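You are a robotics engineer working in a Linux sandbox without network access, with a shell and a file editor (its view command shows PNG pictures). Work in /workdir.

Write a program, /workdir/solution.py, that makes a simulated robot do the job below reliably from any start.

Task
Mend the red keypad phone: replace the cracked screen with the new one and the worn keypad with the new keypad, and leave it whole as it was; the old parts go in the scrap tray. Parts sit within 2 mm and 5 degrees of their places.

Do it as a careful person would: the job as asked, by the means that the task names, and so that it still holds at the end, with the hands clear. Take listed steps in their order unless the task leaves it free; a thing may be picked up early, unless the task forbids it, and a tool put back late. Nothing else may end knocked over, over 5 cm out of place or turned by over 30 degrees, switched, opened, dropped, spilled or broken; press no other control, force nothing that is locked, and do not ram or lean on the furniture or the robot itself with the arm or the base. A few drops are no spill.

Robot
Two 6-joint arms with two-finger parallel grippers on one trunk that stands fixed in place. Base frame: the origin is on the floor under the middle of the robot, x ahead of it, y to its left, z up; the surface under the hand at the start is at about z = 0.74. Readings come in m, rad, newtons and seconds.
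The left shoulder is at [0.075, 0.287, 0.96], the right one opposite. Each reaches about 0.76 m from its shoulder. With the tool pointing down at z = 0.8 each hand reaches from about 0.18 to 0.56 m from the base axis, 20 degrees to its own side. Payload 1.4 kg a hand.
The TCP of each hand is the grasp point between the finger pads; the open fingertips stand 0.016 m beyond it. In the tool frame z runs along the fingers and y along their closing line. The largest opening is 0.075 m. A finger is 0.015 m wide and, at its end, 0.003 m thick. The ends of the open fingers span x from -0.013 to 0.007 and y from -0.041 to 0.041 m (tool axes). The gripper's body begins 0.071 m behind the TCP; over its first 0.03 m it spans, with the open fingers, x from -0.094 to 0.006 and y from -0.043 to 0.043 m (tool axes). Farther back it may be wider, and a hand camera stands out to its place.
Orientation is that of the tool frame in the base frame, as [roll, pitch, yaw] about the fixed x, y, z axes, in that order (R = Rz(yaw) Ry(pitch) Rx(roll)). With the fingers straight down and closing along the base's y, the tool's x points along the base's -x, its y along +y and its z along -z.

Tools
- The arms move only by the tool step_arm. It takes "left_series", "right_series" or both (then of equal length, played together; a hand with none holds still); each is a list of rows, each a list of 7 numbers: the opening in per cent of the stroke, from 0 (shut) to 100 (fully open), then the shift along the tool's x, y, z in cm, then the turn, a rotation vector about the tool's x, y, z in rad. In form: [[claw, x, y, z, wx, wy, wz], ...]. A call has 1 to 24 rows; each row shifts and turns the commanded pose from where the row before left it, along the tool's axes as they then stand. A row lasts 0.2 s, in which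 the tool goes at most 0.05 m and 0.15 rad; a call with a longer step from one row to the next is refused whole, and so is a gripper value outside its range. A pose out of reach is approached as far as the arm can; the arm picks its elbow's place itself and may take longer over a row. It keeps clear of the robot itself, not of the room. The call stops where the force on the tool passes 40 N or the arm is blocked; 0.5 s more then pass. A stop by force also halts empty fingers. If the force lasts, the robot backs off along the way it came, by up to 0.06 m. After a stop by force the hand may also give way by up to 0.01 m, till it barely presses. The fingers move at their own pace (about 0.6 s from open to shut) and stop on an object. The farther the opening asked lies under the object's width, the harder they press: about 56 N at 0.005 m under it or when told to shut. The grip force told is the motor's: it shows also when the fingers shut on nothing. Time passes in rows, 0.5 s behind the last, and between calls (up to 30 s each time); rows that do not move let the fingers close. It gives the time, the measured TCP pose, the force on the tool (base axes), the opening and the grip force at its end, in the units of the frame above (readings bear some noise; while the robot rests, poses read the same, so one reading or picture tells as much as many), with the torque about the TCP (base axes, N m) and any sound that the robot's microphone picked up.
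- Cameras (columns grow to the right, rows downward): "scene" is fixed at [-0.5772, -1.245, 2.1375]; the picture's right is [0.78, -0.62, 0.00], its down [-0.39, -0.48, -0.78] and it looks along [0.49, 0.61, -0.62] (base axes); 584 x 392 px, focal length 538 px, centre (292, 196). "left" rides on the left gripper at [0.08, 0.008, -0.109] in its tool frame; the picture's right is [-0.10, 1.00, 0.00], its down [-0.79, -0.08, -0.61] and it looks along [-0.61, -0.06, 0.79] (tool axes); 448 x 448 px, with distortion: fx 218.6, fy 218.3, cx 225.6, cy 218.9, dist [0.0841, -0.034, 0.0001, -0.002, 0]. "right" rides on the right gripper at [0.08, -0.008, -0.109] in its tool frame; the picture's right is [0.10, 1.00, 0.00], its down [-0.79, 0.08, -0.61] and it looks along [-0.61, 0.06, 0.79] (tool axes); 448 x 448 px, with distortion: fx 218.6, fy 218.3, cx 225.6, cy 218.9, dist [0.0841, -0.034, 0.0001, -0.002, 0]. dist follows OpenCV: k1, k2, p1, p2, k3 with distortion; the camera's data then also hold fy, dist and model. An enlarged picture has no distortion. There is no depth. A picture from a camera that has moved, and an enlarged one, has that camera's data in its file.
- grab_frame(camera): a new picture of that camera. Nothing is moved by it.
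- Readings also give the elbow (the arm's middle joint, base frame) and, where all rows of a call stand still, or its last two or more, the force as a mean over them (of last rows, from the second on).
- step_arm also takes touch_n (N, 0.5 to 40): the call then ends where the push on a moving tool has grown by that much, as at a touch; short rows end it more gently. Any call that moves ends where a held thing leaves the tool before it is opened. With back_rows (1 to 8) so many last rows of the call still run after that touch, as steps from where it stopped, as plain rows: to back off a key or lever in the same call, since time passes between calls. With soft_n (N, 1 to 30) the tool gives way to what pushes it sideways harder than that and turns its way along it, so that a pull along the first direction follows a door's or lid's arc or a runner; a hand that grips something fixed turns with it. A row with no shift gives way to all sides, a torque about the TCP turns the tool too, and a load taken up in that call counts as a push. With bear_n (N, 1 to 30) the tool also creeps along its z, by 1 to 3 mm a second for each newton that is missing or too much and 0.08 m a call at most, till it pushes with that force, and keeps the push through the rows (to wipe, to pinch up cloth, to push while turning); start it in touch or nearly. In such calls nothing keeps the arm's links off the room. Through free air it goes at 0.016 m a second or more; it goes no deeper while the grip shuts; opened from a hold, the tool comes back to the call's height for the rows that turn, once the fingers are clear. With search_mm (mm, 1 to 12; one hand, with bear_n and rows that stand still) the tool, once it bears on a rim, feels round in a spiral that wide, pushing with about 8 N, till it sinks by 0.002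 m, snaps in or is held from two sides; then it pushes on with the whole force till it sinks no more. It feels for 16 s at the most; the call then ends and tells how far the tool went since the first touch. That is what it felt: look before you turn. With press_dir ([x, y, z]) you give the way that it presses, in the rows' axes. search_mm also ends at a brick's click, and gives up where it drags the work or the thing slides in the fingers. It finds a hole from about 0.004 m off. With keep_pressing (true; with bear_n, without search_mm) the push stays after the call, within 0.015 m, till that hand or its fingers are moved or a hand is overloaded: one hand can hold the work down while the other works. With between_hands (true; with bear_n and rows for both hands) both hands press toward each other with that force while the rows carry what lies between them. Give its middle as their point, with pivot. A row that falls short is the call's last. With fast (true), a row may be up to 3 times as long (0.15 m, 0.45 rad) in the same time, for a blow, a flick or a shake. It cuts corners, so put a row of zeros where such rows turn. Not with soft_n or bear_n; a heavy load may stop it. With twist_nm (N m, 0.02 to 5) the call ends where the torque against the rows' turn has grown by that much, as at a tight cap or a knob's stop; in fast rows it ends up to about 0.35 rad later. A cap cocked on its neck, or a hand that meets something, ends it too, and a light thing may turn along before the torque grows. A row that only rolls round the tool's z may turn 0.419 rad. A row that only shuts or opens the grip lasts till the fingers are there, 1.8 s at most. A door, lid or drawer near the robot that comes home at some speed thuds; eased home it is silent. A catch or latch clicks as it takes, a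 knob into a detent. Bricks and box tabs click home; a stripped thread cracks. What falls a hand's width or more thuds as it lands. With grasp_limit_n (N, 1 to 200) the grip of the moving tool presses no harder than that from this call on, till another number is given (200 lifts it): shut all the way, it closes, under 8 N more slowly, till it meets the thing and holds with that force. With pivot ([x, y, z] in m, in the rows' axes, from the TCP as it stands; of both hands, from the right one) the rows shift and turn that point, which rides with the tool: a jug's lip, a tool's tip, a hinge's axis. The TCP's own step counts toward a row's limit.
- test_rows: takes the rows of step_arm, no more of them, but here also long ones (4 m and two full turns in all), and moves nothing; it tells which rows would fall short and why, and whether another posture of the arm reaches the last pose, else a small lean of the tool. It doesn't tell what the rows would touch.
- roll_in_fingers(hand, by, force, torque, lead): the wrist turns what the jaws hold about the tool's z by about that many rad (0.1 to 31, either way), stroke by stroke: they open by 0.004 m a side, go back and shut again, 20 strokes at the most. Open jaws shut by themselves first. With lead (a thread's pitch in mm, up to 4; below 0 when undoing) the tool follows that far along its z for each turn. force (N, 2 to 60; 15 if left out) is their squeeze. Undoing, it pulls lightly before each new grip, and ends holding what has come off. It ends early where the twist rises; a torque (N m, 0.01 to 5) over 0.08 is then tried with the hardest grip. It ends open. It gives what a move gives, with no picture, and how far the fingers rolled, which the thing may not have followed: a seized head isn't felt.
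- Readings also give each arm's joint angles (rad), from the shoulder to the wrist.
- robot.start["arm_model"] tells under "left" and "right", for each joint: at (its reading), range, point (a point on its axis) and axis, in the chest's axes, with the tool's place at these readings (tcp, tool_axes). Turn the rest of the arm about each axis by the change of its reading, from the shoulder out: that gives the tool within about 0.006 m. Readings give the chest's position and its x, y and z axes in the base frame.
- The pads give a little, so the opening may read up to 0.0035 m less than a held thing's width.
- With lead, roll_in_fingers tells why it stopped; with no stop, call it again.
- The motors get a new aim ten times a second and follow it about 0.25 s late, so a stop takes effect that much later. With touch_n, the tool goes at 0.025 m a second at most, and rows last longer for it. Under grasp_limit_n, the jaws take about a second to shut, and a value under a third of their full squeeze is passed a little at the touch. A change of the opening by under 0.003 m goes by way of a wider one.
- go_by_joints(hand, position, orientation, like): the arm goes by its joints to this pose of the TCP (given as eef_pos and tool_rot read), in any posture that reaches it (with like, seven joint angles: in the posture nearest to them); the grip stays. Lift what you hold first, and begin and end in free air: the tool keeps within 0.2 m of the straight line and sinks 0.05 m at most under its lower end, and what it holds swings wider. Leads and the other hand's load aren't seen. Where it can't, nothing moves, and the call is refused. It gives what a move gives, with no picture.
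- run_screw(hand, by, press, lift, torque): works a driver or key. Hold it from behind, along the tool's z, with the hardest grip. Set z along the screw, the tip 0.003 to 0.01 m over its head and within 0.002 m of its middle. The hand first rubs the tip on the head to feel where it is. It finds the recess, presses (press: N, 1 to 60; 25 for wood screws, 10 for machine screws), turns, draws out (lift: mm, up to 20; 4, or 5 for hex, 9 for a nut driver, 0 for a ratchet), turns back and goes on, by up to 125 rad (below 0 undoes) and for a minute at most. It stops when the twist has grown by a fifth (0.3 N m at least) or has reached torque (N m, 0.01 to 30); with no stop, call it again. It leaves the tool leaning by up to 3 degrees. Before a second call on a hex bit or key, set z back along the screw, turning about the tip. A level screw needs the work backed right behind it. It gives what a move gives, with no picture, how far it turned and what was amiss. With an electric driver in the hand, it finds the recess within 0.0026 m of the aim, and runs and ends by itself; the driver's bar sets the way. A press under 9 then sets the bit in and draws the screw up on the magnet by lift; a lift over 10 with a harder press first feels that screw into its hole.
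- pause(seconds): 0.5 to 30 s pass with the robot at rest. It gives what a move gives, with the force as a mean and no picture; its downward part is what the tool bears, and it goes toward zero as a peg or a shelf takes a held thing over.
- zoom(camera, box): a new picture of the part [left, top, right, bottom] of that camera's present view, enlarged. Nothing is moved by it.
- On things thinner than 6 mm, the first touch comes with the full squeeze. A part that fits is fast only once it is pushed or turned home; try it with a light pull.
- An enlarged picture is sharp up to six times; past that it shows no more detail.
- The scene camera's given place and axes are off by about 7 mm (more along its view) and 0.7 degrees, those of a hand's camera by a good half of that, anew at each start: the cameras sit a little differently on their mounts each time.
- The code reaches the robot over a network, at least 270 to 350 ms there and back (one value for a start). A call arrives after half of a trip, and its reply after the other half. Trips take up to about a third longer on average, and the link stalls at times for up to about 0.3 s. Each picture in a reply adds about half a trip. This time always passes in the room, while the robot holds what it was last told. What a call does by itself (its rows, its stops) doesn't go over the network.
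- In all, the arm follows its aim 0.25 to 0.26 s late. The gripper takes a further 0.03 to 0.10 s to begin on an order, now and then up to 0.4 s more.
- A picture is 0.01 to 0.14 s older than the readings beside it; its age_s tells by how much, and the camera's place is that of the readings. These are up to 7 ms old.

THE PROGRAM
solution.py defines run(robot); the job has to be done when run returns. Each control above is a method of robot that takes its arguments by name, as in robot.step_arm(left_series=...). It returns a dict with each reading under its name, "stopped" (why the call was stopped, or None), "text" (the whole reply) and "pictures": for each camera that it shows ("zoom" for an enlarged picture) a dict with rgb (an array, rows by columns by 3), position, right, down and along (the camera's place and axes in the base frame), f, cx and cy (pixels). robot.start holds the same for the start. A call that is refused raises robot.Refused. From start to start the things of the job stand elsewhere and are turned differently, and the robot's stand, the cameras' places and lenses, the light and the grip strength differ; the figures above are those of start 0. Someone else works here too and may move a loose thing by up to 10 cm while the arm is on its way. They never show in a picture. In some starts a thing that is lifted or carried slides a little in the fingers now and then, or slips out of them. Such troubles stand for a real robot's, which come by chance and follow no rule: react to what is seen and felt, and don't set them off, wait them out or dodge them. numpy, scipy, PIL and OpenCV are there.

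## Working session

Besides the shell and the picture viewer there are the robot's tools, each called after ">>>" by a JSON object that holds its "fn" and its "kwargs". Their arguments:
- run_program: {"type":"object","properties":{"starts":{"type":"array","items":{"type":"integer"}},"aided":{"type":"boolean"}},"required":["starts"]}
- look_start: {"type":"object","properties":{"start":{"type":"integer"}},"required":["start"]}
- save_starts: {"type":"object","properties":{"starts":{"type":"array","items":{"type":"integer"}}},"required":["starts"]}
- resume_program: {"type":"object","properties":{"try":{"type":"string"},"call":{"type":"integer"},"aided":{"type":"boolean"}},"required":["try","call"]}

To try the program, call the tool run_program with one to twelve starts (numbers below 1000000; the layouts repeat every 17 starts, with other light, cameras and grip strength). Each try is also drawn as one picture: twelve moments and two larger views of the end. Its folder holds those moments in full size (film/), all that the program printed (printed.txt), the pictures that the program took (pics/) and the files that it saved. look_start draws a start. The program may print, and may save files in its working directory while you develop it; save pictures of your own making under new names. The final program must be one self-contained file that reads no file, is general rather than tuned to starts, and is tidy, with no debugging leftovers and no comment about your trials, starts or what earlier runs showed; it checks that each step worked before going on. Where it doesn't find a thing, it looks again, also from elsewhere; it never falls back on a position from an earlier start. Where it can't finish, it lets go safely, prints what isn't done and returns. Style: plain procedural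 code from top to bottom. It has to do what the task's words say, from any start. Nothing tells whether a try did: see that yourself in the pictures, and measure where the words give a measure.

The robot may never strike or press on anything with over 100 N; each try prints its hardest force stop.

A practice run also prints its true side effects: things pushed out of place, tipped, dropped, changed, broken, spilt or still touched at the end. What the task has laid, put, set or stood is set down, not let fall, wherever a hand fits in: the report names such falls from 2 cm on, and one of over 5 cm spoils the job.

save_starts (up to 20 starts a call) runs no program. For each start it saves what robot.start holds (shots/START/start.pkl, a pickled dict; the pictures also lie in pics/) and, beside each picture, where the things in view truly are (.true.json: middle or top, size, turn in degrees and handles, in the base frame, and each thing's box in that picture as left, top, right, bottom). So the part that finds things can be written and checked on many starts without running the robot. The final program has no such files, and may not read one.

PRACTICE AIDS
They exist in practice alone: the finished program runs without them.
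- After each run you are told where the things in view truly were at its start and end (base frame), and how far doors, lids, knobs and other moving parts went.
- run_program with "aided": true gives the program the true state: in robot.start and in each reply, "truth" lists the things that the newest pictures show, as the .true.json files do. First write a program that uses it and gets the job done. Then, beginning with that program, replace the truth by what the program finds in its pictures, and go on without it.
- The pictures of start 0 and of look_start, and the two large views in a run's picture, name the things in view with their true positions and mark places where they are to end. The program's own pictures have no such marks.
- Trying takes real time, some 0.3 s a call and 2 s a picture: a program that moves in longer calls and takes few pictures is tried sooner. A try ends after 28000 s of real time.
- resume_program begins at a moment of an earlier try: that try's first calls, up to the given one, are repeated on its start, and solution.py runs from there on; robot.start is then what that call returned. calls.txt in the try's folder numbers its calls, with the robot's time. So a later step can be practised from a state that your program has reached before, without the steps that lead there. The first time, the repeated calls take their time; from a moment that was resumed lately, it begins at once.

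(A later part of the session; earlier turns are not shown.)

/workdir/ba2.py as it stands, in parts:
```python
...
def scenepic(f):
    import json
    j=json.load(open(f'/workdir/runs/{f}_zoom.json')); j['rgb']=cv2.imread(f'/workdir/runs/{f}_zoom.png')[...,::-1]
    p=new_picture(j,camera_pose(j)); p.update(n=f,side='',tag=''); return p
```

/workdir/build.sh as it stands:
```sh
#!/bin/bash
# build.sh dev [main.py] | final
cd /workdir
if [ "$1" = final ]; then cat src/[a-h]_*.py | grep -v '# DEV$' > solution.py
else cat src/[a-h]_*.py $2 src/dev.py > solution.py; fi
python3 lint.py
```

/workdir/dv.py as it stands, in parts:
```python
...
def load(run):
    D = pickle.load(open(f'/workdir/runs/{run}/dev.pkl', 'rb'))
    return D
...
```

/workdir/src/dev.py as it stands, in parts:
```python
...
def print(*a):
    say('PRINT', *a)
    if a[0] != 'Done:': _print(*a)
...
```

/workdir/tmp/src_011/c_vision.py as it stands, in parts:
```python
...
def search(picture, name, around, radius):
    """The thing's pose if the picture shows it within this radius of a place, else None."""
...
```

View /workdir/end029.png

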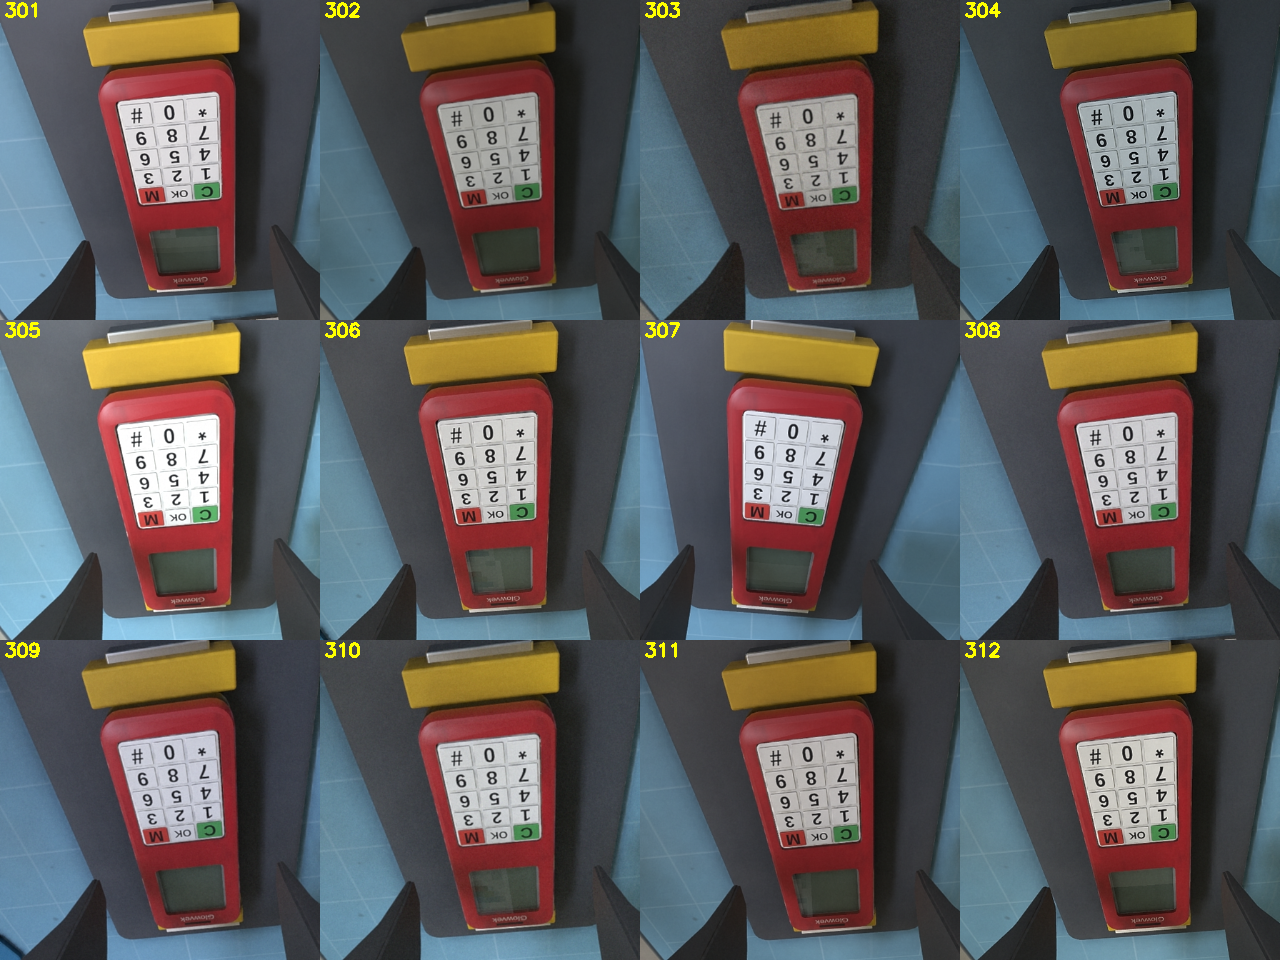

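View /workdir/runs/029_start307/film.png

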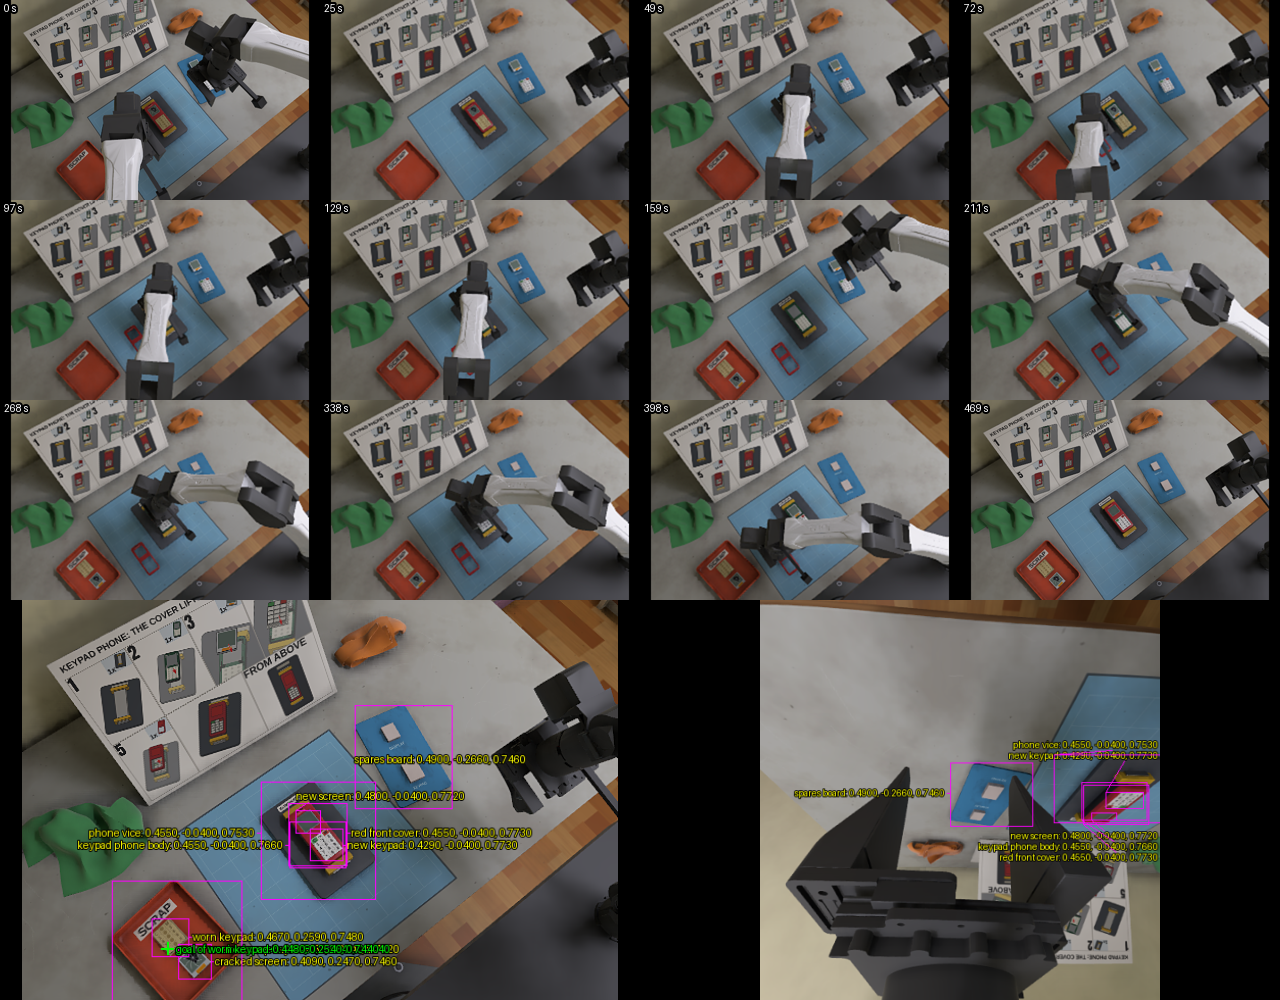

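>>> {"fn": "run_program", "kwargs": {"starts": [313,314,315,316,317,330,331,332,333,334,335,341]}}

```text
start 313: the program ran to its end; ended at 340 s after 181 calls; force stops 0; side effects: none; picture: runs/030_start313/film.png
truly, at the start (base frame, m): new screen middle [0.443, -0.276, 0.755], turned -76.0 degrees; new keypad middle [0.358, -0.298, 0.757], turned -76.0 degrees; keypad phone body middle [0.455, -0.04, 0.766], turned -90.0 degrees; red front cover middle [0.455, -0.04, 0.773], turned -90.0 degrees; cracked screen middle [0.48, -0.04, 0.772], turned -90.0 degrees; worn keypad middle [0.429, -0.04, 0.773], turned -90.0 degrees; mend scrap top [0.454, 0.24, 0.744], turned -98.0 degrees; spares board middle [0.396, -0.288, 0.746], turned -76.0 degrees; phone vice middle [0.455, -0.04, 0.753], turned -90.0 degrees; scrap tray middle [0.454, 0.24, 0.752], turned -98.0 degrees
truly, at the end (base frame, m): new screen middle [0.48, -0.04, 0.772], turned -90.0 degrees; new keypad middle [0.43, -0.04, 0.773], turned -90.0 degrees; keypad phone body middle [0.455, -0.04, 0.766], turned -90.0 degrees; red front cover middle [0.455, -0.04, 0.773], turned -91.0 degrees; cracked screen middle [0.414, 0.246, 0.746], turned -98.0 degrees; worn keypad middle [0.471, 0.24, 0.748], turned -98.0 degrees; mend scrap top [0.454, 0.24, 0.744], turned -98.0 degrees; spares board middle [0.396, -0.288, 0.746], turned -76.0 degrees; scrap tray middle [0.454, 0.24, 0.752], turned -98.0 degrees; phone vice middle [0.455, -0.04, 0.753], turned -90.0 degrees
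Done: find the phone
Done: take the cover off
Done: scrap the worn keypad
Done: scrap the cracked screen
Done: fit the new screen
Done: fit the new keypad
Done: click the cover on
The phone is mended.

start 314: the program ran to its end; ended at 348 s after 191 calls; force stops 0; side effects: none; picture: runs/030_start314/film.png
truly, at the start (base frame, m): new screen middle [0.563, -0.121, 0.755], turned -97.0 degrees; new keypad middle [0.476, -0.11, 0.757], turned -97.0 degrees; keypad phone body middle [0.505, 0.06, 0.766], turned -90.0 degrees; red front cover middle [0.505, 0.06, 0.773], turned -90.0 degrees; cracked screen middle [0.531, 0.06, 0.772], turned -90.0 degrees; worn keypad middle [0.48, 0.06, 0.773], turned -90.0 degrees; mend scrap top [0.498, 0.365, 0.744], turned -69.0 degrees; phone vice middle [0.505, 0.06, 0.753], turned -90.0 degrees; scrap tray middle [0.498, 0.365, 0.752], turned -69.0 degrees; spares board middle [0.515, -0.115, 0.746], turned -97.0 degrees
truly, at the end (base frame, m): new screen middle [0.531, 0.06, 0.772], turned -90.0 degrees; new keypad middle [0.48, 0.06, 0.773], turned -90.0 degrees; keypad phone body middle [0.505, 0.06, 0.766], turned -90.0 degrees; red front cover middle [0.505, 0.06, 0.773], turned -90.0 degrees; cracked screen middle [0.459, 0.35, 0.746], turned -69.0 degrees; worn keypad middle [0.512, 0.373, 0.748], turned -68.0 degrees; mend scrap top [0.498, 0.365, 0.744], turned -69.0 degrees; scrap tray middle [0.498, 0.365, 0.752], turned -69.0 degrees; spares board middle [0.515, -0.115, 0.746], turned -97.0 degrees; phone vice middle [0.505, 0.06, 0.753], turned -90.0 degrees
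Done: find the phone
Done: take the cover off
Done: scrap the worn keypad
Done: scrap the cracked screen
Done: fit the new screen
Done: fit the new keypad
Done: click the cover on
The phone is mended.

start 315: the program ran to its end; ended at 349 s after 205 calls; force stops 0; side effects: none; picture: runs/030_start315/film.png
truly, at the start (base frame, m): new screen middle [0.491, -0.116, 0.755], turned -123.0 degrees; new keypad middle [0.417, -0.069, 0.757], turned -123.0 degrees; keypad phone body middle [0.405, 0.11, 0.766], turned -90.0 degrees; red front cover middle [0.405, 0.11, 0.773], turned -90.0 degrees; cracked screen middle [0.431, 0.11, 0.772], turned -90.0 degrees; worn keypad middle [0.38, 0.11, 0.773], turned -90.0 degrees; mend scrap top [0.398, 0.364, 0.744], turned -93.0 degrees; scrap tray middle [0.398, 0.364, 0.752], turned -93.0 degrees; phone vice middle [0.405, 0.11, 0.753], turned -90.0 degrees; green cloth middle [0.665, 0.438, 0.757], its own corners [[0.67, 0.546, 0.741], [0.706, 0.424, 0.748], [0.657, 0.385, 0.783], [0.586, 0.521, 0.741]], 35% lying open; leaflet middle [0.714, 0.091, 0.873], turned -98.0 degrees; spares board middle [0.45, -0.09, 0.746], turned -123.0 degrees
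truly, at the end (base frame, m): new screen middle [0.43, 0.11, 0.772], turned -90.0 degrees; new keypad middle [0.379, 0.11, 0.773], turned -90.0 degrees; keypad phone body middle [0.405, 0.11, 0.766], turned -90.0 degrees; red front cover middle [0.405, 0.11, 0.773], turned -90.0 degrees; cracked screen middle [0.356, 0.367, 0.746], turned -93.0 degrees; worn keypad middle [0.418, 0.368, 0.748], turned -93.0 degrees; mend scrap top [0.398, 0.364, 0.744], turned -93.0 degrees; scrap tray middle [0.398, 0.364, 0.752], turned -93.0 degrees; phone vice middle [0.405, 0.11, 0.753], turned -90.0 degrees; spares board middle [0.45, -0.09, 0.746], turned -123.0 degrees; orange cloth middle [0.669, -0.221, 0.757], its own corners [[0.652, -0.248, 0.741], [0.682, -0.311, 0.741], [0.689, -0.282, 0.767], [0.662, -0.235, 0.8]], 16% lying open; green cloth middle [0.665, 0.438, 0.757], its own corners [[0.67, 0.546, 0.741], [0.706, 0.424, 0.748], [0.657, 0.385, 0.783], [0.586, 0.521, 0.741]], 35% lying open
Done: find the phone
Done: take the cover off
Done: scrap the worn keypad
Done: scrap the cracked screen
Done: fit the new screen
Done: fit the new keypad
Done: click the cover on
The phone is mended.

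start 316: the program ran to its end; ended at 350 s after 199 calls; force stops 0; side effects: none; picture: runs/030_start316/film.png
truly, at the start (base frame, m): new screen middle [0.422, -0.287, 0.755], turned -116.0 degrees; new keypad middle [0.343, -0.249, 0.757], turned -116.0 degrees; keypad phone body middle [0.355, -0.09, 0.766], turned -90.0 degrees; red front cover middle [0.355, -0.09, 0.773], turned -90.0 degrees; cracked screen middle [0.38, -0.09, 0.772], turned -90.0 degrees; worn keypad middle [0.329, -0.09, 0.773], turned -90.0 degrees; mend scrap top [0.355, 0.19, 0.744], turned -60.0 degrees; spares board middle [0.379, -0.267, 0.746], turned -116.0 degrees; phone vice middle [0.355, -0.09, 0.753], turned -90.0 degrees; scrap tray middle [0.355, 0.19, 0.752], turned -60.0 degrees; leaflet middle [0.626, -0.119, 0.873], turned -87.0 degrees; orange cloth middle [0.619, -0.421, 0.757], its own corners [[0.601, -0.448, 0.741], [0.632, -0.511, 0.741], [0.639, -0.482, 0.767], [0.612, -0.435, 0.8]], 16% lying open; green cloth middle [0.615, 0.238, 0.757], its own corners [[0.62, 0.346, 0.741], [0.656, 0.224, 0.748], [0.607, 0.185, 0.783], [0.536, 0.321, 0.741]], 35% lying open
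truly, at the end (base frame, m): new screen middle [0.38, -0.09, 0.772], turned -90.0 degrees; new keypad middle [0.329, -0.09, 0.773], turned -90.0 degrees; keypad phone body middle [0.355, -0.09, 0.766], turned -90.0 degrees; red front cover middle [0.355, -0.09, 0.773], turned -90.0 degrees; cracked screen middle [0.321, 0.165, 0.746], turned -59.0 degrees; worn keypad middle [0.374, 0.192, 0.748], turned -59.0 degrees; mend scrap top [0.359, 0.184, 0.744], turned -59.0 degrees; spares board middle [0.379, -0.267, 0.746], turned -116.0 degrees; scrap tray middle [0.359, 0.184, 0.752], turned -59.0 degrees; phone vice middle [0.355, -0.09, 0.753], turned -90.0 degrees; orange cloth middle [0.619, -0.421, 0.757], its own corners [[0.601, -0.448, 0.741], [0.632, -0.511, 0.741], [0.639, -0.482, 0.767], [0.612, -0.435, 0.8]], 16% lying open; green cloth middle [0.615, 0.238, 0.757], its own corners [[0.62, 0.346, 0.741], [0.656, 0.224, 0.748], [0.607, 0.185, 0.783], [0.536, 0.321, 0.741]], 35% lying open; leaflet middle [0.626, -0.119, 0.873], turned -87.0 degrees
Done: find the phone
Done: take the cover off
Done: scrap the worn keypad
Done: scrap the cracked screen
Done: fit the new screen
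Done: fit the new keypad
Done: click the cover on
The phone is mended.

start 317: the program ran to its end; ended at 360 s after 205 calls; force stops 0; side effects: none; picture: runs/030_start317/film.png
truly, at the start (base frame, m): new screen middle [0.492, -0.089, 0.755], turned -59.0 degrees; new keypad middle [0.417, -0.133, 0.757], turned -59.0 degrees; keypad phone body middle [0.455, 0.11, 0.766], turned -90.0 degrees; red front cover middle [0.455, 0.11, 0.773], turned -90.0 degrees; cracked screen middle [0.481, 0.11, 0.772], turned -90.0 degrees; worn keypad middle [0.43, 0.11, 0.773], turned -90.0 degrees; mend scrap top [0.441, 0.424, 0.744], turned -90.0 degrees; phone vice middle [0.455, 0.11, 0.753], turned -90.0 degrees; scrap tray middle [0.441, 0.424, 0.752], turned -90.0 degrees; spares board middle [0.451, -0.113, 0.746], turned -59.0 degrees
truly, at the end (base frame, m): new screen middle [0.48, 0.11, 0.772], turned -90.0 degrees; new keypad middle [0.429, 0.11, 0.773], turned -90.0 degrees; keypad phone body middle [0.455, 0.11, 0.766], turned -90.0 degrees; red front cover middle [0.455, 0.11, 0.773], turned -90.0 degrees; cracked screen middle [0.399, 0.422, 0.746], turned -89.0 degrees; worn keypad middle [0.46, 0.421, 0.748], turned -89.0 degrees; mend scrap top [0.441, 0.424, 0.744], turned -90.0 degrees; scrap tray middle [0.441, 0.424, 0.752], turned -90.0 degrees; spares board middle [0.451, -0.113, 0.746], turned -59.0 degrees; phone vice middle [0.455, 0.11, 0.753], turned -90.0 degrees
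Done: find the phone
Done: take the cover off
Done: scrap the worn keypad
Done: scrap the cracked screen
Done: fit the new screen
Done: fit the new keypad
Done: click the cover on
The phone is mended.

start 330: the program ran to its end; ended at 373 s after 208 calls; force stops 0; side effects: none; picture: runs/030_start330/film.png
truly, at the start (base frame, m): new screen middle [0.443, -0.276, 0.755], turned -76.0 degrees; new keypad middle [0.358, -0.298, 0.757], turned -76.0 degrees; keypad phone body middle [0.455, -0.04, 0.766], turned -90.0 degrees; red front cover middle [0.455, -0.04, 0.773], turned -90.0 degrees; cracked screen middle [0.48, -0.04, 0.772], turned -90.0 degrees; worn keypad middle [0.429, -0.04, 0.773], turned -90.0 degrees; mend scrap top [0.454, 0.24, 0.744], turned -98.0 degrees; phone vice middle [0.455, -0.04, 0.753], turned -90.0 degrees; scrap tray middle [0.454, 0.24, 0.752], turned -98.0 degrees; spares board middle [0.396, -0.288, 0.746], turned -76.0 degrees; leaflet middle [0.739, -0.044, 0.873], turned -101.0 degrees
truly, at the end (base frame, m): new screen middle [0.48, -0.04, 0.772], turned -90.0 degrees; new keypad middle [0.429, -0.04, 0.773], turned -90.0 degrees; keypad phone body middle [0.455, -0.04, 0.766], turned -90.0 degrees; red front cover middle [0.455, -0.04, 0.773], turned -90.0 degrees; cracked screen middle [0.415, 0.247, 0.746], turned -98.0 degrees; worn keypad middle [0.472, 0.24, 0.748], turned -98.0 degrees; mend scrap top [0.454, 0.24, 0.744], turned -98.0 degrees; spares board middle [0.396, -0.288, 0.746], turned -76.0 degrees; scrap tray middle [0.454, 0.24, 0.752], turned -98.0 degrees; phone vice middle [0.455, -0.04, 0.753], turned -90.0 degrees
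Done: find the phone
Done: take the cover off
Done: scrap the worn keypad
Done: scrap the cracked screen
Done: fit the new screen
Done: fit the new keypad
Done: click the cover on
The phone is mended.

start 331: the program ran to its end; ended at 394 s after 211 calls; force stops 0; side effects: none; picture: runs/030_start331/film.png
truly, at the start (base frame, m): new screen middle [0.563, -0.121, 0.755], turned -97.0 degrees; new keypad middle [0.476, -0.11, 0.757], turned -97.0 degrees; keypad phone body middle [0.505, 0.06, 0.766], turned -90.0 degrees; red front cover middle [0.505, 0.06, 0.773], turned -90.0 degrees; cracked screen middle [0.531, 0.06, 0.772], turned -90.0 degrees; worn keypad middle [0.48, 0.06, 0.773], turned -90.0 degrees; mend scrap top [0.498, 0.365, 0.744], turned -69.0 degrees; scrap tray middle [0.498, 0.365, 0.752], turned -69.0 degrees; phone vice middle [0.505, 0.06, 0.753], turned -90.0 degrees
truly, at the end (base frame, m): new screen middle [0.53, 0.06, 0.772], turned -90.0 degrees; new keypad middle [0.479, 0.06, 0.773], turned -90.0 degrees; keypad phone body middle [0.505, 0.06, 0.766], turned -90.0 degrees; red front cover middle [0.505, 0.06, 0.773], turned -89.0 degrees; cracked screen middle [0.46, 0.351, 0.746], turned -69.0 degrees; worn keypad middle [0.515, 0.373, 0.748], turned -68.0 degrees; mend scrap top [0.498, 0.365, 0.744], turned -69.0 degrees; scrap tray middle [0.498, 0.365, 0.752], turned -69.0 degrees; spares board middle [0.515, -0.115, 0.746], turned -97.0 degrees; phone vice middle [0.505, 0.06, 0.753], turned -90.0 degrees
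Done: find the phone
Done: take the cover off
Done: scrap the worn keypad
Done: scrap the cracked screen
Done: fit the new screen
Done: fit the new keypad
Done: click the cover on
The phone is mended.

start 332: the program ran to its end; ended at 341 s after 188 calls; force stops 0; side effects: none; picture: runs/030_start332/film.png
truly, at the start (base frame, m): new screen middle [0.491, -0.116, 0.755], turned -123.0 degrees; new keypad middle [0.417, -0.069, 0.757], turned -123.0 degrees; keypad phone body middle [0.405, 0.11, 0.766], turned -90.0 degrees; red front cover middle [0.405, 0.11, 0.773], turned -90.0 degrees; cracked screen middle [0.431, 0.11, 0.772], turned -90.0 degrees; worn keypad middle [0.38, 0.11, 0.773], turned -90.0 degrees; mend scrap top [0.398, 0.364, 0.744], turned -93.0 degrees; phone vice middle [0.405, 0.11, 0.753], turned -90.0 degrees; scrap tray middle [0.398, 0.364, 0.752], turned -93.0 degrees; spares board middle [0.45, -0.09, 0.746], turned -123.0 degrees; leaflet middle [0.714, 0.091, 0.873], turned -98.0 degrees; green cloth middle [0.665, 0.438, 0.757], its own corners [[0.67, 0.546, 0.741], [0.706, 0.424, 0.748], [0.657, 0.385, 0.783], [0.586, 0.521, 0.741]], 35% lying open
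truly, at the end (base frame, m): new screen middle [0.43, 0.11, 0.772], turned -90.0 degrees; new keypad middle [0.379, 0.11, 0.773], turned -90.0 degrees; keypad phone body middle [0.405, 0.11, 0.766], turned -90.0 degrees; red front cover middle [0.405, 0.11, 0.773], turned -90.0 degrees; cracked screen middle [0.355, 0.367, 0.746], turned -93.0 degrees; worn keypad middle [0.418, 0.367, 0.748], turned -93.0 degrees; mend scrap top [0.398, 0.364, 0.744], turned -93.0 degrees; scrap tray middle [0.398, 0.364, 0.752], turned -93.0 degrees; phone vice middle [0.405, 0.11, 0.753], turned -90.0 degrees; spares board middle [0.45, -0.09, 0.746], turned -123.0 degrees; green cloth middle [0.665, 0.438, 0.757], its own corners [[0.67, 0.546, 0.741], [0.706, 0.424, 0.748], [0.657, 0.385, 0.783], [0.586, 0.521, 0.741]], 35% lying open; orange cloth middle [0.669, -0.221, 0.757], its own corners [[0.652, -0.248, 0.741], [0.682, -0.311, 0.741], [0.689, -0.282, 0.767], [0.662, -0.235, 0.8]], 16% lying open
Done: find the phone
Done: take the cover off
Done: scrap the worn keypad
Done: scrap the cracked screen
Done: fit the new screen
Done: fit the new keypad
Done: click the cover on
The phone is mended.

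start 333: the program ran to its end; ended at 363 s after 193 calls; force stops 0; side effects: none; picture: runs/030_start333/film.png
truly, at the start (base frame, m): new screen middle [0.422, -0.287, 0.755], turned -116.0 degrees; new keypad middle [0.343, -0.249, 0.757], turned -116.0 degrees; keypad phone body middle [0.355, -0.09, 0.766], turned -90.0 degrees; red front cover middle [0.355, -0.09, 0.773], turned -90.0 degrees; cracked screen middle [0.38, -0.09, 0.772], turned -90.0 degrees; worn keypad middle [0.329, -0.09, 0.773], turned -90.0 degrees; mend scrap top [0.355, 0.19, 0.744], turned -60.0 degrees; phone vice middle [0.355, -0.09, 0.753], turned -90.0 degrees; spares board middle [0.379, -0.267, 0.746], turned -116.0 degrees; scrap tray middle [0.355, 0.19, 0.752], turned -60.0 degrees; leaflet middle [0.626, -0.119, 0.873], turned -87.0 degrees; orange cloth middle [0.619, -0.421, 0.757], its own corners [[0.601, -0.448, 0.741], [0.632, -0.511, 0.741], [0.639, -0.482, 0.767], [0.612, -0.435, 0.8]], 16% lying open
truly, at the end (base frame, m): new screen middle [0.38, -0.09, 0.772], turned -90.0 degrees; new keypad middle [0.329, -0.09, 0.773], turned -90.0 degrees; keypad phone body middle [0.355, -0.09, 0.766], turned -90.0 degrees; red front cover middle [0.355, -0.09, 0.773], turned -90.0 degrees; cracked screen middle [0.323, 0.165, 0.746], turned -59.0 degrees; worn keypad middle [0.373, 0.191, 0.748], turned -59.0 degrees; mend scrap top [0.359, 0.183, 0.744], turned -59.0 degrees; spares board middle [0.379, -0.267, 0.746], turned -116.0 degrees; scrap tray middle [0.359, 0.183, 0.752], turned -59.0 degrees; phone vice middle [0.355, -0.09, 0.753], turned -90.0 degrees; green cloth middle [0.615, 0.238, 0.757], its own corners [[0.62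, 0.346, 0.741], [0.656, 0.224, 0.748], [0.607, 0.185, 0.783], [0.536, 0.321, 0.741]], 35% lying open; orange cloth middle [0.619, -0.421, 0.757], its own corners [[0.601, -0.448, 0.741], [0.632, -0.511, 0.741], [0.639, -0.482, 0.767], [0.612, -0.435, 0.8]], 16% lying open; leaflet middle [0.626, -0.119, 0.873], turned -87.0 degrees
Done: find the phone
Done: take the cover off
Done: scrap the worn keypad
Done: scrap the cracked screen
Done: fit the new screen
Done: fit the new keypad
Done: click the cover on
The phone is mended.

start 334: the program ran to its end; ended at 544 s after 312 calls; force stops 0; side effects: none; picture: runs/030_start334/film.png
truly, at the start (base frame, m): new screen middle [0.492, -0.088, 0.755], turned -59.0 degrees; new keypad middle [0.417, -0.133, 0.757], turned -59.0 degrees; keypad phone body middle [0.455, 0.11, 0.766], turned -90.0 degrees; red front cover middle [0.455, 0.11, 0.773], turned -90.0 degrees; cracked screen middle [0.481, 0.11, 0.772], turned -90.0 degrees; worn keypad middle [0.43, 0.11, 0.773], turned -90.0 degrees; mend scrap top [0.441, 0.424, 0.744], turned -90.0 degrees; spares board middle [0.451, -0.113, 0.746], turned -59.0 degrees; phone vice middle [0.455, 0.11, 0.753], turned -90.0 degrees; scrap tray middle [0.441, 0.424, 0.752], turned -90.0 degrees
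truly, at the end (base frame, m): new screen middle [0.48, 0.11, 0.772], turned -90.0 degrees; new keypad middle [0.429, 0.11, 0.773], turned -90.0 degrees; keypad phone body middle [0.455, 0.11, 0.766], turned -90.0 degrees; red front cover middle [0.455, 0.11, 0.773], turned -90.0 degrees; cracked screen middle [0.4, 0.419, 0.746], turned -89.0 degrees; worn keypad middle [0.461, 0.42, 0.748], turned -89.0 degrees; mend scrap top [0.441, 0.42, 0.744], turned -89.0 degrees; scrap tray middle [0.441, 0.42, 0.752], turned -89.0 degrees; spares board middle [0.451, -0.113, 0.746], turned -59.0 degrees; phone vice middle [0.455, 0.11, 0.753], turned -90.0 degrees
Done: find the phone
Done: take the cover off
Done: scrap the worn keypad
Done: scrap the cracked screen
Done: fit the new screen
Trying again: the new keypad does not go into its seat
Trying again: the new keypad does not go into its seat
Trying again: the new keypad does not go into its seat
Trying again: the new keypad does not go into its seat
Done: fit the new keypad
Done: click the cover on
The phone is mended.

start 335: the program ran to its end; ended at 336 s after 177 calls; force stops 0; side effects: none; picture: runs/030_start335/film.png
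truly, at the start (base frame, m): new screen middle [0.438, -0.082, 0.755], turned -106.0 degrees; new keypad middle [0.354, -0.058, 0.757], turned -106.0 degrees; keypad phone body middle [0.455, 0.11, 0.766], turned -90.0 degrees; red front cover middle [0.455, 0.11, 0.773], turned -90.0 degrees; cracked screen middle [0.481, 0.11, 0.772], turned -90.0 degrees; worn keypad middle [0.43, 0.11, 0.773], turned -90.0 degrees; mend scrap top [0.458, 0.386, 0.744], turned -91.0 degrees; spares board middle [0.392, -0.069, 0.746], turned -106.0 degrees; phone vice middle [0.455, 0.11, 0.753], turned -90.0 degrees; scrap tray middle [0.458, 0.386, 0.752], turned -91.0 degrees; leaflet middle [0.691, 0.101, 0.873], turned -85.0 degrees
truly, at the end (base frame, m): new screen middle [0.48, 0.11, 0.772], turned -90.0 degrees; new keypad middle [0.429, 0.11, 0.773], turned -90.0 degrees; keypad phone body middle [0.455, 0.11, 0.766], turned -90.0 degrees; red front cover middle [0.455, 0.11, 0.773], turned -90.0 degrees; cracked screen middle [0.417, 0.39, 0.746], turned -91.0 degrees; worn keypad middle [0.476, 0.388, 0.748], turned -91.0 degrees; mend scrap top [0.458, 0.386, 0.744], turned -91.0 degrees; scrap tray middle [0.458, 0.386, 0.752], turned -91.0 degrees; phone vice middle [0.455, 0.11, 0.753], turned -90.0 degrees; spares board middle [0.392, -0.069, 0.746], turned -106.0 degrees
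Done: find the phone
Done: take the cover off
Done: scrap the worn keypad
Done: scrap the cracked screen
Done: fit the new screen
Done: fit the new keypad
Done: click the cover on
The phone is mended.

start 341: the program ran to its end; ended at 348 s after 187 calls; force stops 0; side effects: none; picture: runs/030_start341/film.png
truly, at the start (base frame, m): new screen middle [0.537, -0.276, 0.755], turned -102.0 degrees; new keypad middle [0.451, -0.258, 0.757], turned -102.0 degrees; keypad phone body middle [0.455, -0.04, 0.766], turned -90.0 degrees; red front cover middle [0.455, -0.04, 0.773], turned -90.0 degrees; cracked screen middle [0.48, -0.04, 0.772], turned -90.0 degrees; worn keypad middle [0.429, -0.04, 0.773], turned -90.0 degrees; mend scrap top [0.448, 0.254, 0.744], turned -81.0 degrees; phone vice middle [0.455, -0.04, 0.753], turned -90.0 degrees; scrap tray middle [0.448, 0.254, 0.752], turned -81.0 degrees; spares board middle [0.49, -0.266, 0.746], turned -102.0 degrees
truly, at the end (base frame, m): new screen middle [0.48, -0.04, 0.772], turned -90.0 degrees; new keypad middle [0.429, -0.04, 0.774], turned -90.0 degrees; keypad phone body middle [0.455, -0.04, 0.766], turned -90.0 degrees; red front cover middle [0.455, -0.04, 0.773], turned -90.0 degrees; cracked screen middle [0.406, 0.256, 0.746], turned -81.0 degrees; worn keypad middle [0.467, 0.266, 0.748], turned -81.0 degrees; mend scrap top [0.447, 0.262, 0.744], turned -81.0 degrees; scrap tray middle [0.447, 0.262, 0.752], turned -81.0 degrees; spares board middle [0.49, -0.266, 0.746], turned -102.0 degrees; phone vice middle [0.455, -0.04, 0.753], turned -90.0 degrees
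Done: find the phone
Done: take the cover off
Done: scrap the worn keypad
Done: scrap the cracked screen
Done: fit the new screen
Done: fit the new keypad
Done: click the cover on
The phone is mended.
```

```bash
cd /workdir; python3 - <<'E'
import glob,cv2,numpy as np
ims=[]
for d in sorted(glob.glob('/workdir/runs/030_start*')):
    f=sorted(glob.glob(d+'/pics/*.png'))[-1]; im=cv2.resize(cv2.imread(f),(256,256)); cv2.putText(im,d[-3:],(4,16),0,.6,(0,255,255),2); ims.append(im)
cv2.imwrite('/workdir/end030.png',np.vstack([np.hstack(ims[i:i+4]) for i in (0,4,8)]))
E
./build.sh dev
```

```text
(no output)
```

View /workdir/end030.png

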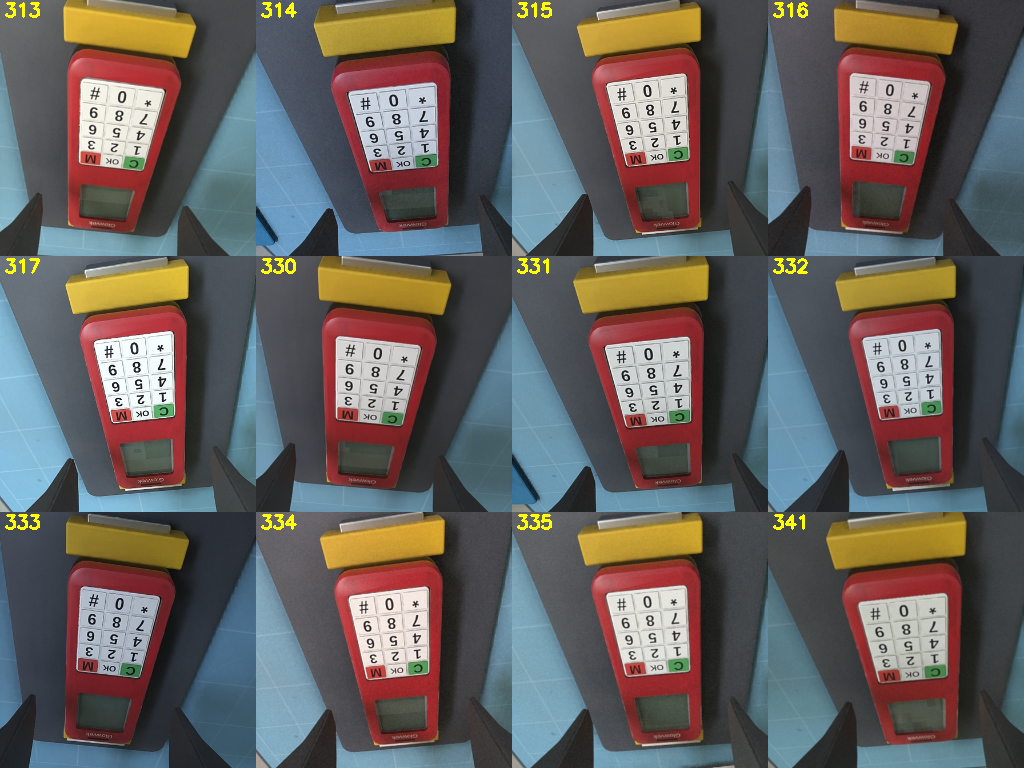

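>>> {"fn": "run_program", "kwargs": {"starts": [334], "aided": true}}

```text
start 334: the program ran to its end; ended at 334 s after 173 calls; force stops 0; side effects: none; picture: runs/031_start334/film.png
truly, at the start (base frame, m): new screen middle [0.492, -0.088, 0.755], turned -59.0 degrees; new keypad middle [0.417, -0.133, 0.757], turned -59.0 degrees; keypad phone body middle [0.455, 0.11, 0.766], turned -90.0 degrees; red front cover middle [0.455, 0.11, 0.773], turned -90.0 degrees; cracked screen middle [0.481, 0.11, 0.772], turned -90.0 degrees; worn keypad middle [0.43, 0.11, 0.773], turned -90.0 degrees; mend scrap top [0.441, 0.424, 0.744], turned -90.0 degrees; spares board middle [0.451, -0.113, 0.746], turned -59.0 degrees; phone vice middle [0.455, 0.11, 0.753], turned -90.0 degrees; scrap tray middle [0.441, 0.424, 0.752], turned -90.0 degrees
truly, at the end (base frame, m): new screen middle [0.48, 0.11, 0.772], turned -89.0 degrees; new keypad middle [0.429, 0.11, 0.773], turned -90.0 degrees; keypad phone body middle [0.455, 0.11, 0.766], turned -90.0 degrees; red front cover middle [0.455, 0.11, 0.773], turned -90.0 degrees; cracked screen middle [0.398, 0.423, 0.746], turned -90.0 degrees; worn keypad middle [0.459, 0.422, 0.748], turned -89.0 degrees; mend scrap top [0.441, 0.424, 0.744], turned -90.0 degrees; scrap tray middle [0.441, 0.424, 0.752], turned -90.0 degrees; spares board middle [0.451, -0.113, 0.746], turned -59.0 degrees; phone vice middle [0.455, 0.11, 0.753], turned -90.0 degrees
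The phone is mended.
```

```bash
cd /workdir && cp good029/solution.py solution.py; awk '$2>225 && $2<470 {printf "%s:%s%s ", $1, int($2), ($4=="zoom"?"z":($4=="step_arm"?"":"J"))}' runs/030_start334/calls.txt; echo; ls runs/030_start334/pics | grep png | sed -n 70,200p | tr '\n' ' ' | sed 's/_zoom.png//g'; cat runs/030_start334/pics/$(ls runs/030_start334/pics | grep json | sed -n 100p) | head -c 600
```

```text
115:227 116:228z 117:228z 118:230 119:233 120:233z 121:234z 122:238 123:239z 124:250 125:250z 126:253 127:254z 128:257 129:257z 130:259 131:259z 132:262 133:264 134:265z 135:271 136:271z 137:272z 138:275 139:275z 140:276z 141:278 142:279z 143:280z 144:282 145:282z 146:283z 147:285 148:286z 149:286z 150:289 151:290z 152:290z 153:296 154:297z 155:297z 156:304 157:304z 158:305z 159:307 160:309J 161:310J 162:312 163:312z 164:313z 165:315 166:316z 167:316z 168:319 169:319z 170:320z 171:322 172:323z 173:323z 174:325 175:326z 176:327z 177:329 178:329z 179:330z 180:333 181:333z 182:334z 183:340 184:340z 185:341z 186:347 187:348z 188:348z 189:351 190:352J 191:353J 192:355 193:356z 194:356z 195:359 196:360z 197:360z 198:363 199:363z 200:364z 201:366 202:367z 203:367z 204:369 205:370z 206:370z 207:373 208:374z 209:374z 210:380 211:381z 212:382z 213:388 214:388z 215:389z 216:391 217:393J 218:394J 219:396 220:396z 221:397z 222:399 223:400z 224:400z 225:403 226:403z 227:404z 228:406 229:407z 230:407z 231:410 232:410z 233:411z 234:414 235:414z 236:415z 237:421 238:421z 239:422z 240:428 241:428z 242:429z 243:432 244:433J 245:434J 246:437 247:437z 248:438z 249:441 250:441z 251:442z 252:444 253:444z 254:445z 255:447 256:448z 257:448z 258:451 259:451z 260:452z 261:455 262:455z 263:456z 264:462 265:462z 266:463z 267:465 268:468 269:468z 270:469z 
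166 167 169 170 173 174 176 177 179 180 182 183 186 187 189 190 195 197 199 200 202 203 205 206 208 209 212 213 215 216 218 219 222 223 228 229 231 232 234 235 238 239 241 242 244 245 247 248 251 252 257 258 260 261 263 264 266 267 270 271 273 274 276 277 279 280 286 287 289 290 292 293 295 296 298 299 301 303 305 306 309 310 315 317 319 322 324 325 327 328 330 331 334 335 337 338 341 342 344 346 348 353 354 {"position": [0.3018, 0.1046, 0.8462], "right": [-0.047, 0.9979, 0.0446], "down": [0.3742, -0.0238, 0.927], "along": [0.9261, 0.0603, -0.3723], "f": 824.7, "cx": 233.9, "cy": 304.0, "age_s": 0.114}
```

```bash
cd /workdir && cat > t66.py <<'E'
import re,glob,numpy as np,collections
np.set_printoptions(precision=1,suppress=True,linewidth=200)
R=[]
for f in sorted(glob.glob('runs/02[1-8]_start*/log.txt')):
    cur=None; name=side=lean=None; prev=''
    for l in open(f):
        m=re.search(r'choose (.*) (left|right) \w+ (\d+)',l)
        if m: name,side,lean=m.group(1),m.group(2),int(m.group(3))
        if ' miss ' in l: miss=np.array(re.search(r'miss \[([^\]]*)\]',l).group(1).split(),float); cur=None
        if '>>> seated' in l and 'sight' not in prev:
            v=np.array(re.search(r'seated\? \[([^\]]*)\]',l).group(1).split(),float)
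            if cur is None: cur=dict(run=f[5:-8],name=name,side=side,lean=lean,miss=miss,offs=[],ok=True); R.append(cur)
            cur['offs'].append(v)
        if 'does not go into' in l or 'does not sit right' in l: R[-1]['ok']=False
        prev=l
for name in ('new screen','new keypad','cover'):
    for grp in (0,1):
        S=[r for r in R if r['name']==name and (r['lean']>=20)==grp]
        if not S: continue
        o=np.array([r['offs'][0][:3]+np.r_[r['miss'][:2],0] for r in S])
        print(name,grp,len(S),'fail',sum(not r['ok'] for r in S),collections.Counter(len(r['offs']) for r in S),'mean',o.mean(0),'sd',o.std(0))
for r in R:
    if r['name']!='cover' and (len(r['offs'])>1 or not r['ok']): print(r['run'],r['name'][4:],r['side'][0],r['lean'],r['ok'],r['miss'][:2],*[o[:3] for o in r['offs']])
E
python3 t66.py
```

```text
new screen 0 49 fail 2 Counter({1: 37, 2: 9, 3: 3}) mean [0.9 0.2 0.9] sd [1.7 0.6 0.9]
new screen 1 10 fail 0 Counter({2: 6, 1: 4}) mean [3.1 0.6 1.4] sd [2.1 0.5 0.9]
new keypad 0 51 fail 2 Counter({1: 44, 2: 6, 3: 1}) mean [ 0.4 -0.1  0.8] sd [0.7 0.3 0.5]
new keypad 1 8 fail 1 Counter({2: 4, 3: 2, 1: 2}) mean [ 2.  -0.2  1.3] sd [1.4 0.3 0.9]
cover 0 46 fail 0 Counter({1: 33, 2: 12, 3: 1}) mean [ 0.5 -0.   0.9] sd [0.9 0.4 0.8]
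cover 1 3 fail 0 Counter({1: 2, 2: 1}) mean [0.7 0.  0.9] sd [0.5 0.1 0.3]
021_start100 keypad r 0 True [ 0.  -0.4] [0.5 0.5 1.4] [ 0.7 -0.5  1. ]
021_start104 keypad r 0 False [-0.   0.2] [2.9 0.4 2.7] [-7.4 -0.4  1.9] [-4.5 -0.3  1.4]
021_start105 screen r 0 True [-0.4  0.6] [ 1.7 -0.4  1.5] [ 0.9 -0.2  1.2]
021_start106 screen r 0 True [0.1 0.7] [ 1.3 -0.3  1.5] [ 0.5 -0.3  0.6]
021_start110 screen r 0 True [-0.3 -0.1] [5.4 0.9 2.1] [ 1.7 -0.7  1.2]
021_start110 keypad r 0 True [-0.5 -0.4] [2.9 0.9 1.5] [-0.2 -0.3  0. ]
022_start60 screen r 30 True [-0.1  0.1] [6.5 1.1 3.4] [ 1.2 -0.9  1.2]
022_start62 keypad r 30 True [-0.1 -0.4] [1.9 0.6 0.9] [ 0.  -0.4  0.2]
024_start122 screen r 10 True [-0.3 -0.4] [2.  1.  1.7] [-0.2 -0.3  0.2]
024_start127 screen r 35 True [-0.3 -0.2] [4.  1.1 1.4] [-0.2 -0.3  0.1]
024_start127 keypad r 30 True [ 0.3 -0.1] [ 3.  -0.3  2.5] [ 0.3 -0.3  0.7]
024_start130 screen r 35 True [ 0.1 -0.2] [4.2 1.1 1.7] [ 0.9 -0.5  0.7]
024_start130 keypad r 30 False [0.1 0.1] [ 2.5 -0.3  1.5] [4.  2.6 1.7] [3.9 2.4 1.7]
024_start130 keypad r 30 True [-0.6  0.2] [ 2.8 -0.2  1.2] [-0.2 -0.2  0.3]
024_start134 keypad r 10 False [ 0.  -0.3] [1.4 0.5 1.7] [ 0.1 -1.1  1.3]
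024_start135 screen r 15 True [-0.4 -0.3] [9.1 3.5 4.8] [3.2 1.8 2. ] [ 0.4 -1.2  1.6]
025_start53 screen r 15 False [-0.  -0.3] [5.2 1.9 3.1] [-2.6 -7.3  1.8] [-0.9 -6.4  1.9]
025_start53 screen r 15 True [0.2 0.3] [3.1 0.7 1.8] [-0.2 -0.3  0.2]
026_start59 keypad l 20 True [0.1 0.1] [ 4.5 -0.9  3. ] [0.5 1.2 1.5]
026_start62 screen r 35 True [-0.3 -0.2] [4.4 1.  1.7] [ 1.8 -0.6  1. ]
027_start54 screen r 10 True [ 0.2 -0.1] [1.1 0.1 1.6] [ 1.5 -0.6  0.7]
027_start67 keypad r 10 True [0.1 0.6] [2.5 0.1 2.3] [-0.2 -0.2  0.6]
028_start205 screen r 10 True [-0.4 -0.2] [3.3 1.  2. ] [ 0.1 -0.4  0.5]
028_start206 screen r 15 False [ 0.1 -0.2] [3.5 0.5 3.2] [-4.7 -1.1  1.9] [-3.  -0.9  1.9]
028_start206 keypad r 10 True [ 0.4 -0.1] [1.  0.  2.3] [ 1.4 -0.7  0.9]
028_start207 screen r 10 True [0.4 0.1] [1.6 0.6 1.9] [ 0.2 -1.   1. ]
028_start211 screen r 10 True [0.1 0.3] [ 1.1 -0.2  1.3] [1.  0.1 1.3]
028_start212 screen r 35 True [ 0.1 -0.4] [4.2 1.4 1.8] [ 1.1 -0.8  0.9]
028_start214 keypad r 10 True [ 0.1 -0.2] [0.6 0.2 1.2] [ 1.  -0.4  1. ]
028_start215 screen r 35 True [-0.3 -0.2] [5.5 1.4 1.8] [ 0.3 -0.2  0.2]
028_start215 keypad r 30 True [-0.1  0.2] [ 1.8 -0.2  1. ] [2.5 1.2 1.2] [ 1.6 -0.7  0.9]
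```

```bash
cd /workdir && cat > t67.py <<'E'
import re,glob,pickle,numpy as np
np.set_printoptions(precision=1,suppress=True,linewidth=200)
R=[]
for f in sorted(glob.glob('runs/02[148]_start*/log.txt')):
    try: D=pickle.load(open(f.replace('log.txt','dev.pkl'),'rb'))
    except Exception: continue
    S=D['sends']; prev=''
    for l in open(f):
        if 'held ' in l: name=l.split('held ')[1].split()[:2]
        if ' send ' in l and ' miss ' in prev:
            n=int(l[1:].split()[0]); i=[k for k,s in enumerate(S) if s['n']==n][0]; a,b=S[i-1],S[i]
            R.append(dict(run=f[5:-8],n=n,name=name,side=b['side'],q=a['angles'],lag0=a['aim']-a['angles'],daim=b['aim']-a['aim'],dq=b['angles']-a['angles'],F=b['F'],dt=(b['tool']-a['tool'])[:3,3]))
        prev=l
pickle.dump(R,open('low.pkl','wb'))
E
python3 t67.py; python3 - <<'E'
import pickle,numpy as np
np.set_printoptions(precision=0,suppress=True,linewidth=200)
R=pickle.load(open('/workdir/low.pkl','rb')); R.sort(key=lambda r:r['dq'][2])
for r in R[:26]+R[26::7]: print(r['run'][:3],r['run'][9:],r['n'],r['name'][1][:3],r['side'][0],'q %.2f %.2f'%tuple(r['q'][1:3]),'lag',r['lag0'][1:4]*1e3,'daim',round(r['daim'][1]*1e3),'dq',r['dq'][1:4]*1e3)
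E
```

```text
024 135 104 scr r q 1.08 0.92 lag [ 11. -10. -14.] daim 12 dq [ 13. -17.   4.]
028 212 94 scr r q 1.24 0.68 lag [ 18. -26.  -0.] daim 9 dq [ 11. -12.   4.]
028 215 101 scr r q 1.19 0.75 lag [-26. -11.  -4.] daim 48 dq [ 13. -11.   1.]
021 110 89 scr r q 1.25 0.66 lag [ 12. -17.  -5.] daim 10 dq [ 10. -10.   5.]
021 110 190 0.9 l q 1.11 0.87 lag [ 20. -20. -12.] daim 13 dq [13. -6.  1.]
021 110 152 key r q 1.15 0.81 lag [-24. -13.  -1.] daim 43 dq [ 8. -5.  3.]
024 130 99 scr r q 1.20 0.72 lag [ 11.  -7. -14.] daim 15 dq [10. -4.  0.]
024 134 211 0.9 l q 0.88 1.29 lag [ 10. -10.  -7.] daim 16 dq [12. -3.  1.]
024 127 181 1.0 l q 0.99 1.09 lag [10.  9. 10.] daim 13 dq [10. -2.  2.]
024 119 105 scr r q 1.02 1.05 lag [ 12.   3. -14.] daim 10 dq [ 7. -2. -1.]
024 119 132 key r q 0.84 1.38 lag [ 11.  -9. -12.] daim 15 dq [12. -2.  0.]
021 101 173 key r q 0.96 1.15 lag [ 21.  -9. -17.] daim 7 dq [ 8. -2. -1.]
021 100 162 1.0 l q 0.87 1.31 lag [ 15. -22.  -3.] daim 14 dq [ 9. -1.  1.]
028 212 121 key r q 1.06 0.99 lag [16. -4. -2.] daim 11 dq [ 9. -1.  2.]
024 122 114 scr r q 0.95 1.16 lag [-22. -10. -10.] daim 49 dq [10. -1. -1.]
028 211 177 0.9 r q 0.84 1.37 lag [  9.  -0. -10.] daim 12 dq [ 8. -1.  0.]
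021 103 163 key r q 0.84 1.36 lag [ 11. -11.  15.] daim 16 dq [ 8. -1.  1.]
024 134 143 key r q 0.78 1.56 lag [ 10. -11.  -9.] daim 16 dq [ 7. -1. -4.]
024 130 149 key r q 1.05 0.99 lag [-28.  -2.   3.] daim 49 dq [ 8. -1.  1.]
024 134 105 scr r q 0.70 1.63 lag [ 10. -15.   9.] daim 15 dq [ 9. -1.  0.]
021 100 118 key r q 0.81 1.49 lag [ 10. -12.  -6.] daim 20 dq [10. -1.  0.]
021 100 91 scr r q 0.68 1.66 lag [ 15. -21. -11.] daim 12 dq [12. -0. -2.]
024 133 120 scr r q 0.72 1.60 lag [ 5. -4.  7.] daim 19 dq [11. -0.  0.]
021 102 139 key r q 0.85 1.35 lag [ 13. -16. -10.] daim 16 dq [11. -0. -0.]
021 106 185 0.9 l q 0.69 1.63 lag [  9.  11. -17.] daim 14 dq [11. -0. -0.]
021 101 143 scr r q 1.10 0.87 lag [ 11.  -1. -18.] daim 12 dq [ 8. -0. -1.]
028 204 174 1.0 l q 0.87 1.32 lag [-17.  -5.  -6.] daim 44 dq [ 5. -0.  0.]
024 132 134 scr r q 0.71 1.61 lag [ 10. -10.  11.] daim 15 dq [11. -0.  0.]
024 128 106 scr r q 1.13 0.87 lag [ 8. -4. 11.] daim 11 dq [ 5. -0. -0.]
028 212 156 0.9 l q 1.00 1.09 lag [ 10.  -8. -10.] daim 14 dq [ 8.  0. -2.]
028 207 134 key r q 0.82 1.40 lag [11.  6. -8.] daim 13 dq [ 9.  0. -1.]
021 105 150 key r q 0.81 1.42 lag [-26.  15.  -8.] daim 47 dq [10.  1. -1.]
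024 122 157 key r q 0.77 1.49 lag [-23.  -1.  10.] daim 47 dq [ 9.  1. -0.]
028 216 283 1.0 l q 0.77 1.49 lag [-21.   4.   7.] daim 44 dq [ 7.  1. -1.]
021 107 95 scr r q 0.71 1.61 lag [ 8.  8. -7.] daim 14 dq [ 8.  2. -1.]
021 104 165 key r q 0.98 1.10 lag [14.  4. -9.] daim 12 dq [ 6.  3. -2.]
024 119 161 0.9 l q 0.87 1.32 lag [10.  4. -7.] daim 15 dq [ 8.  5. -4.]
```

```bash
cd /workdir && ./build.sh final && cmp solution.py runs/030_start341/solution.py && cmp solution.py good029/solution.py && echo identical; grep -c -E 'DEV|say\(|truth|open\(' solution.py; grep -n '^import\|^from' solution.py
```

```text
identical
0
8:import contextlib
9:import itertools
11:import cv2
12:import numpy as np
13:from numpy.linalg import inv, norm
14:from scipy.ndimage import gaussian_filter1d
15:from scipy.spatial.transform import Rotation
```

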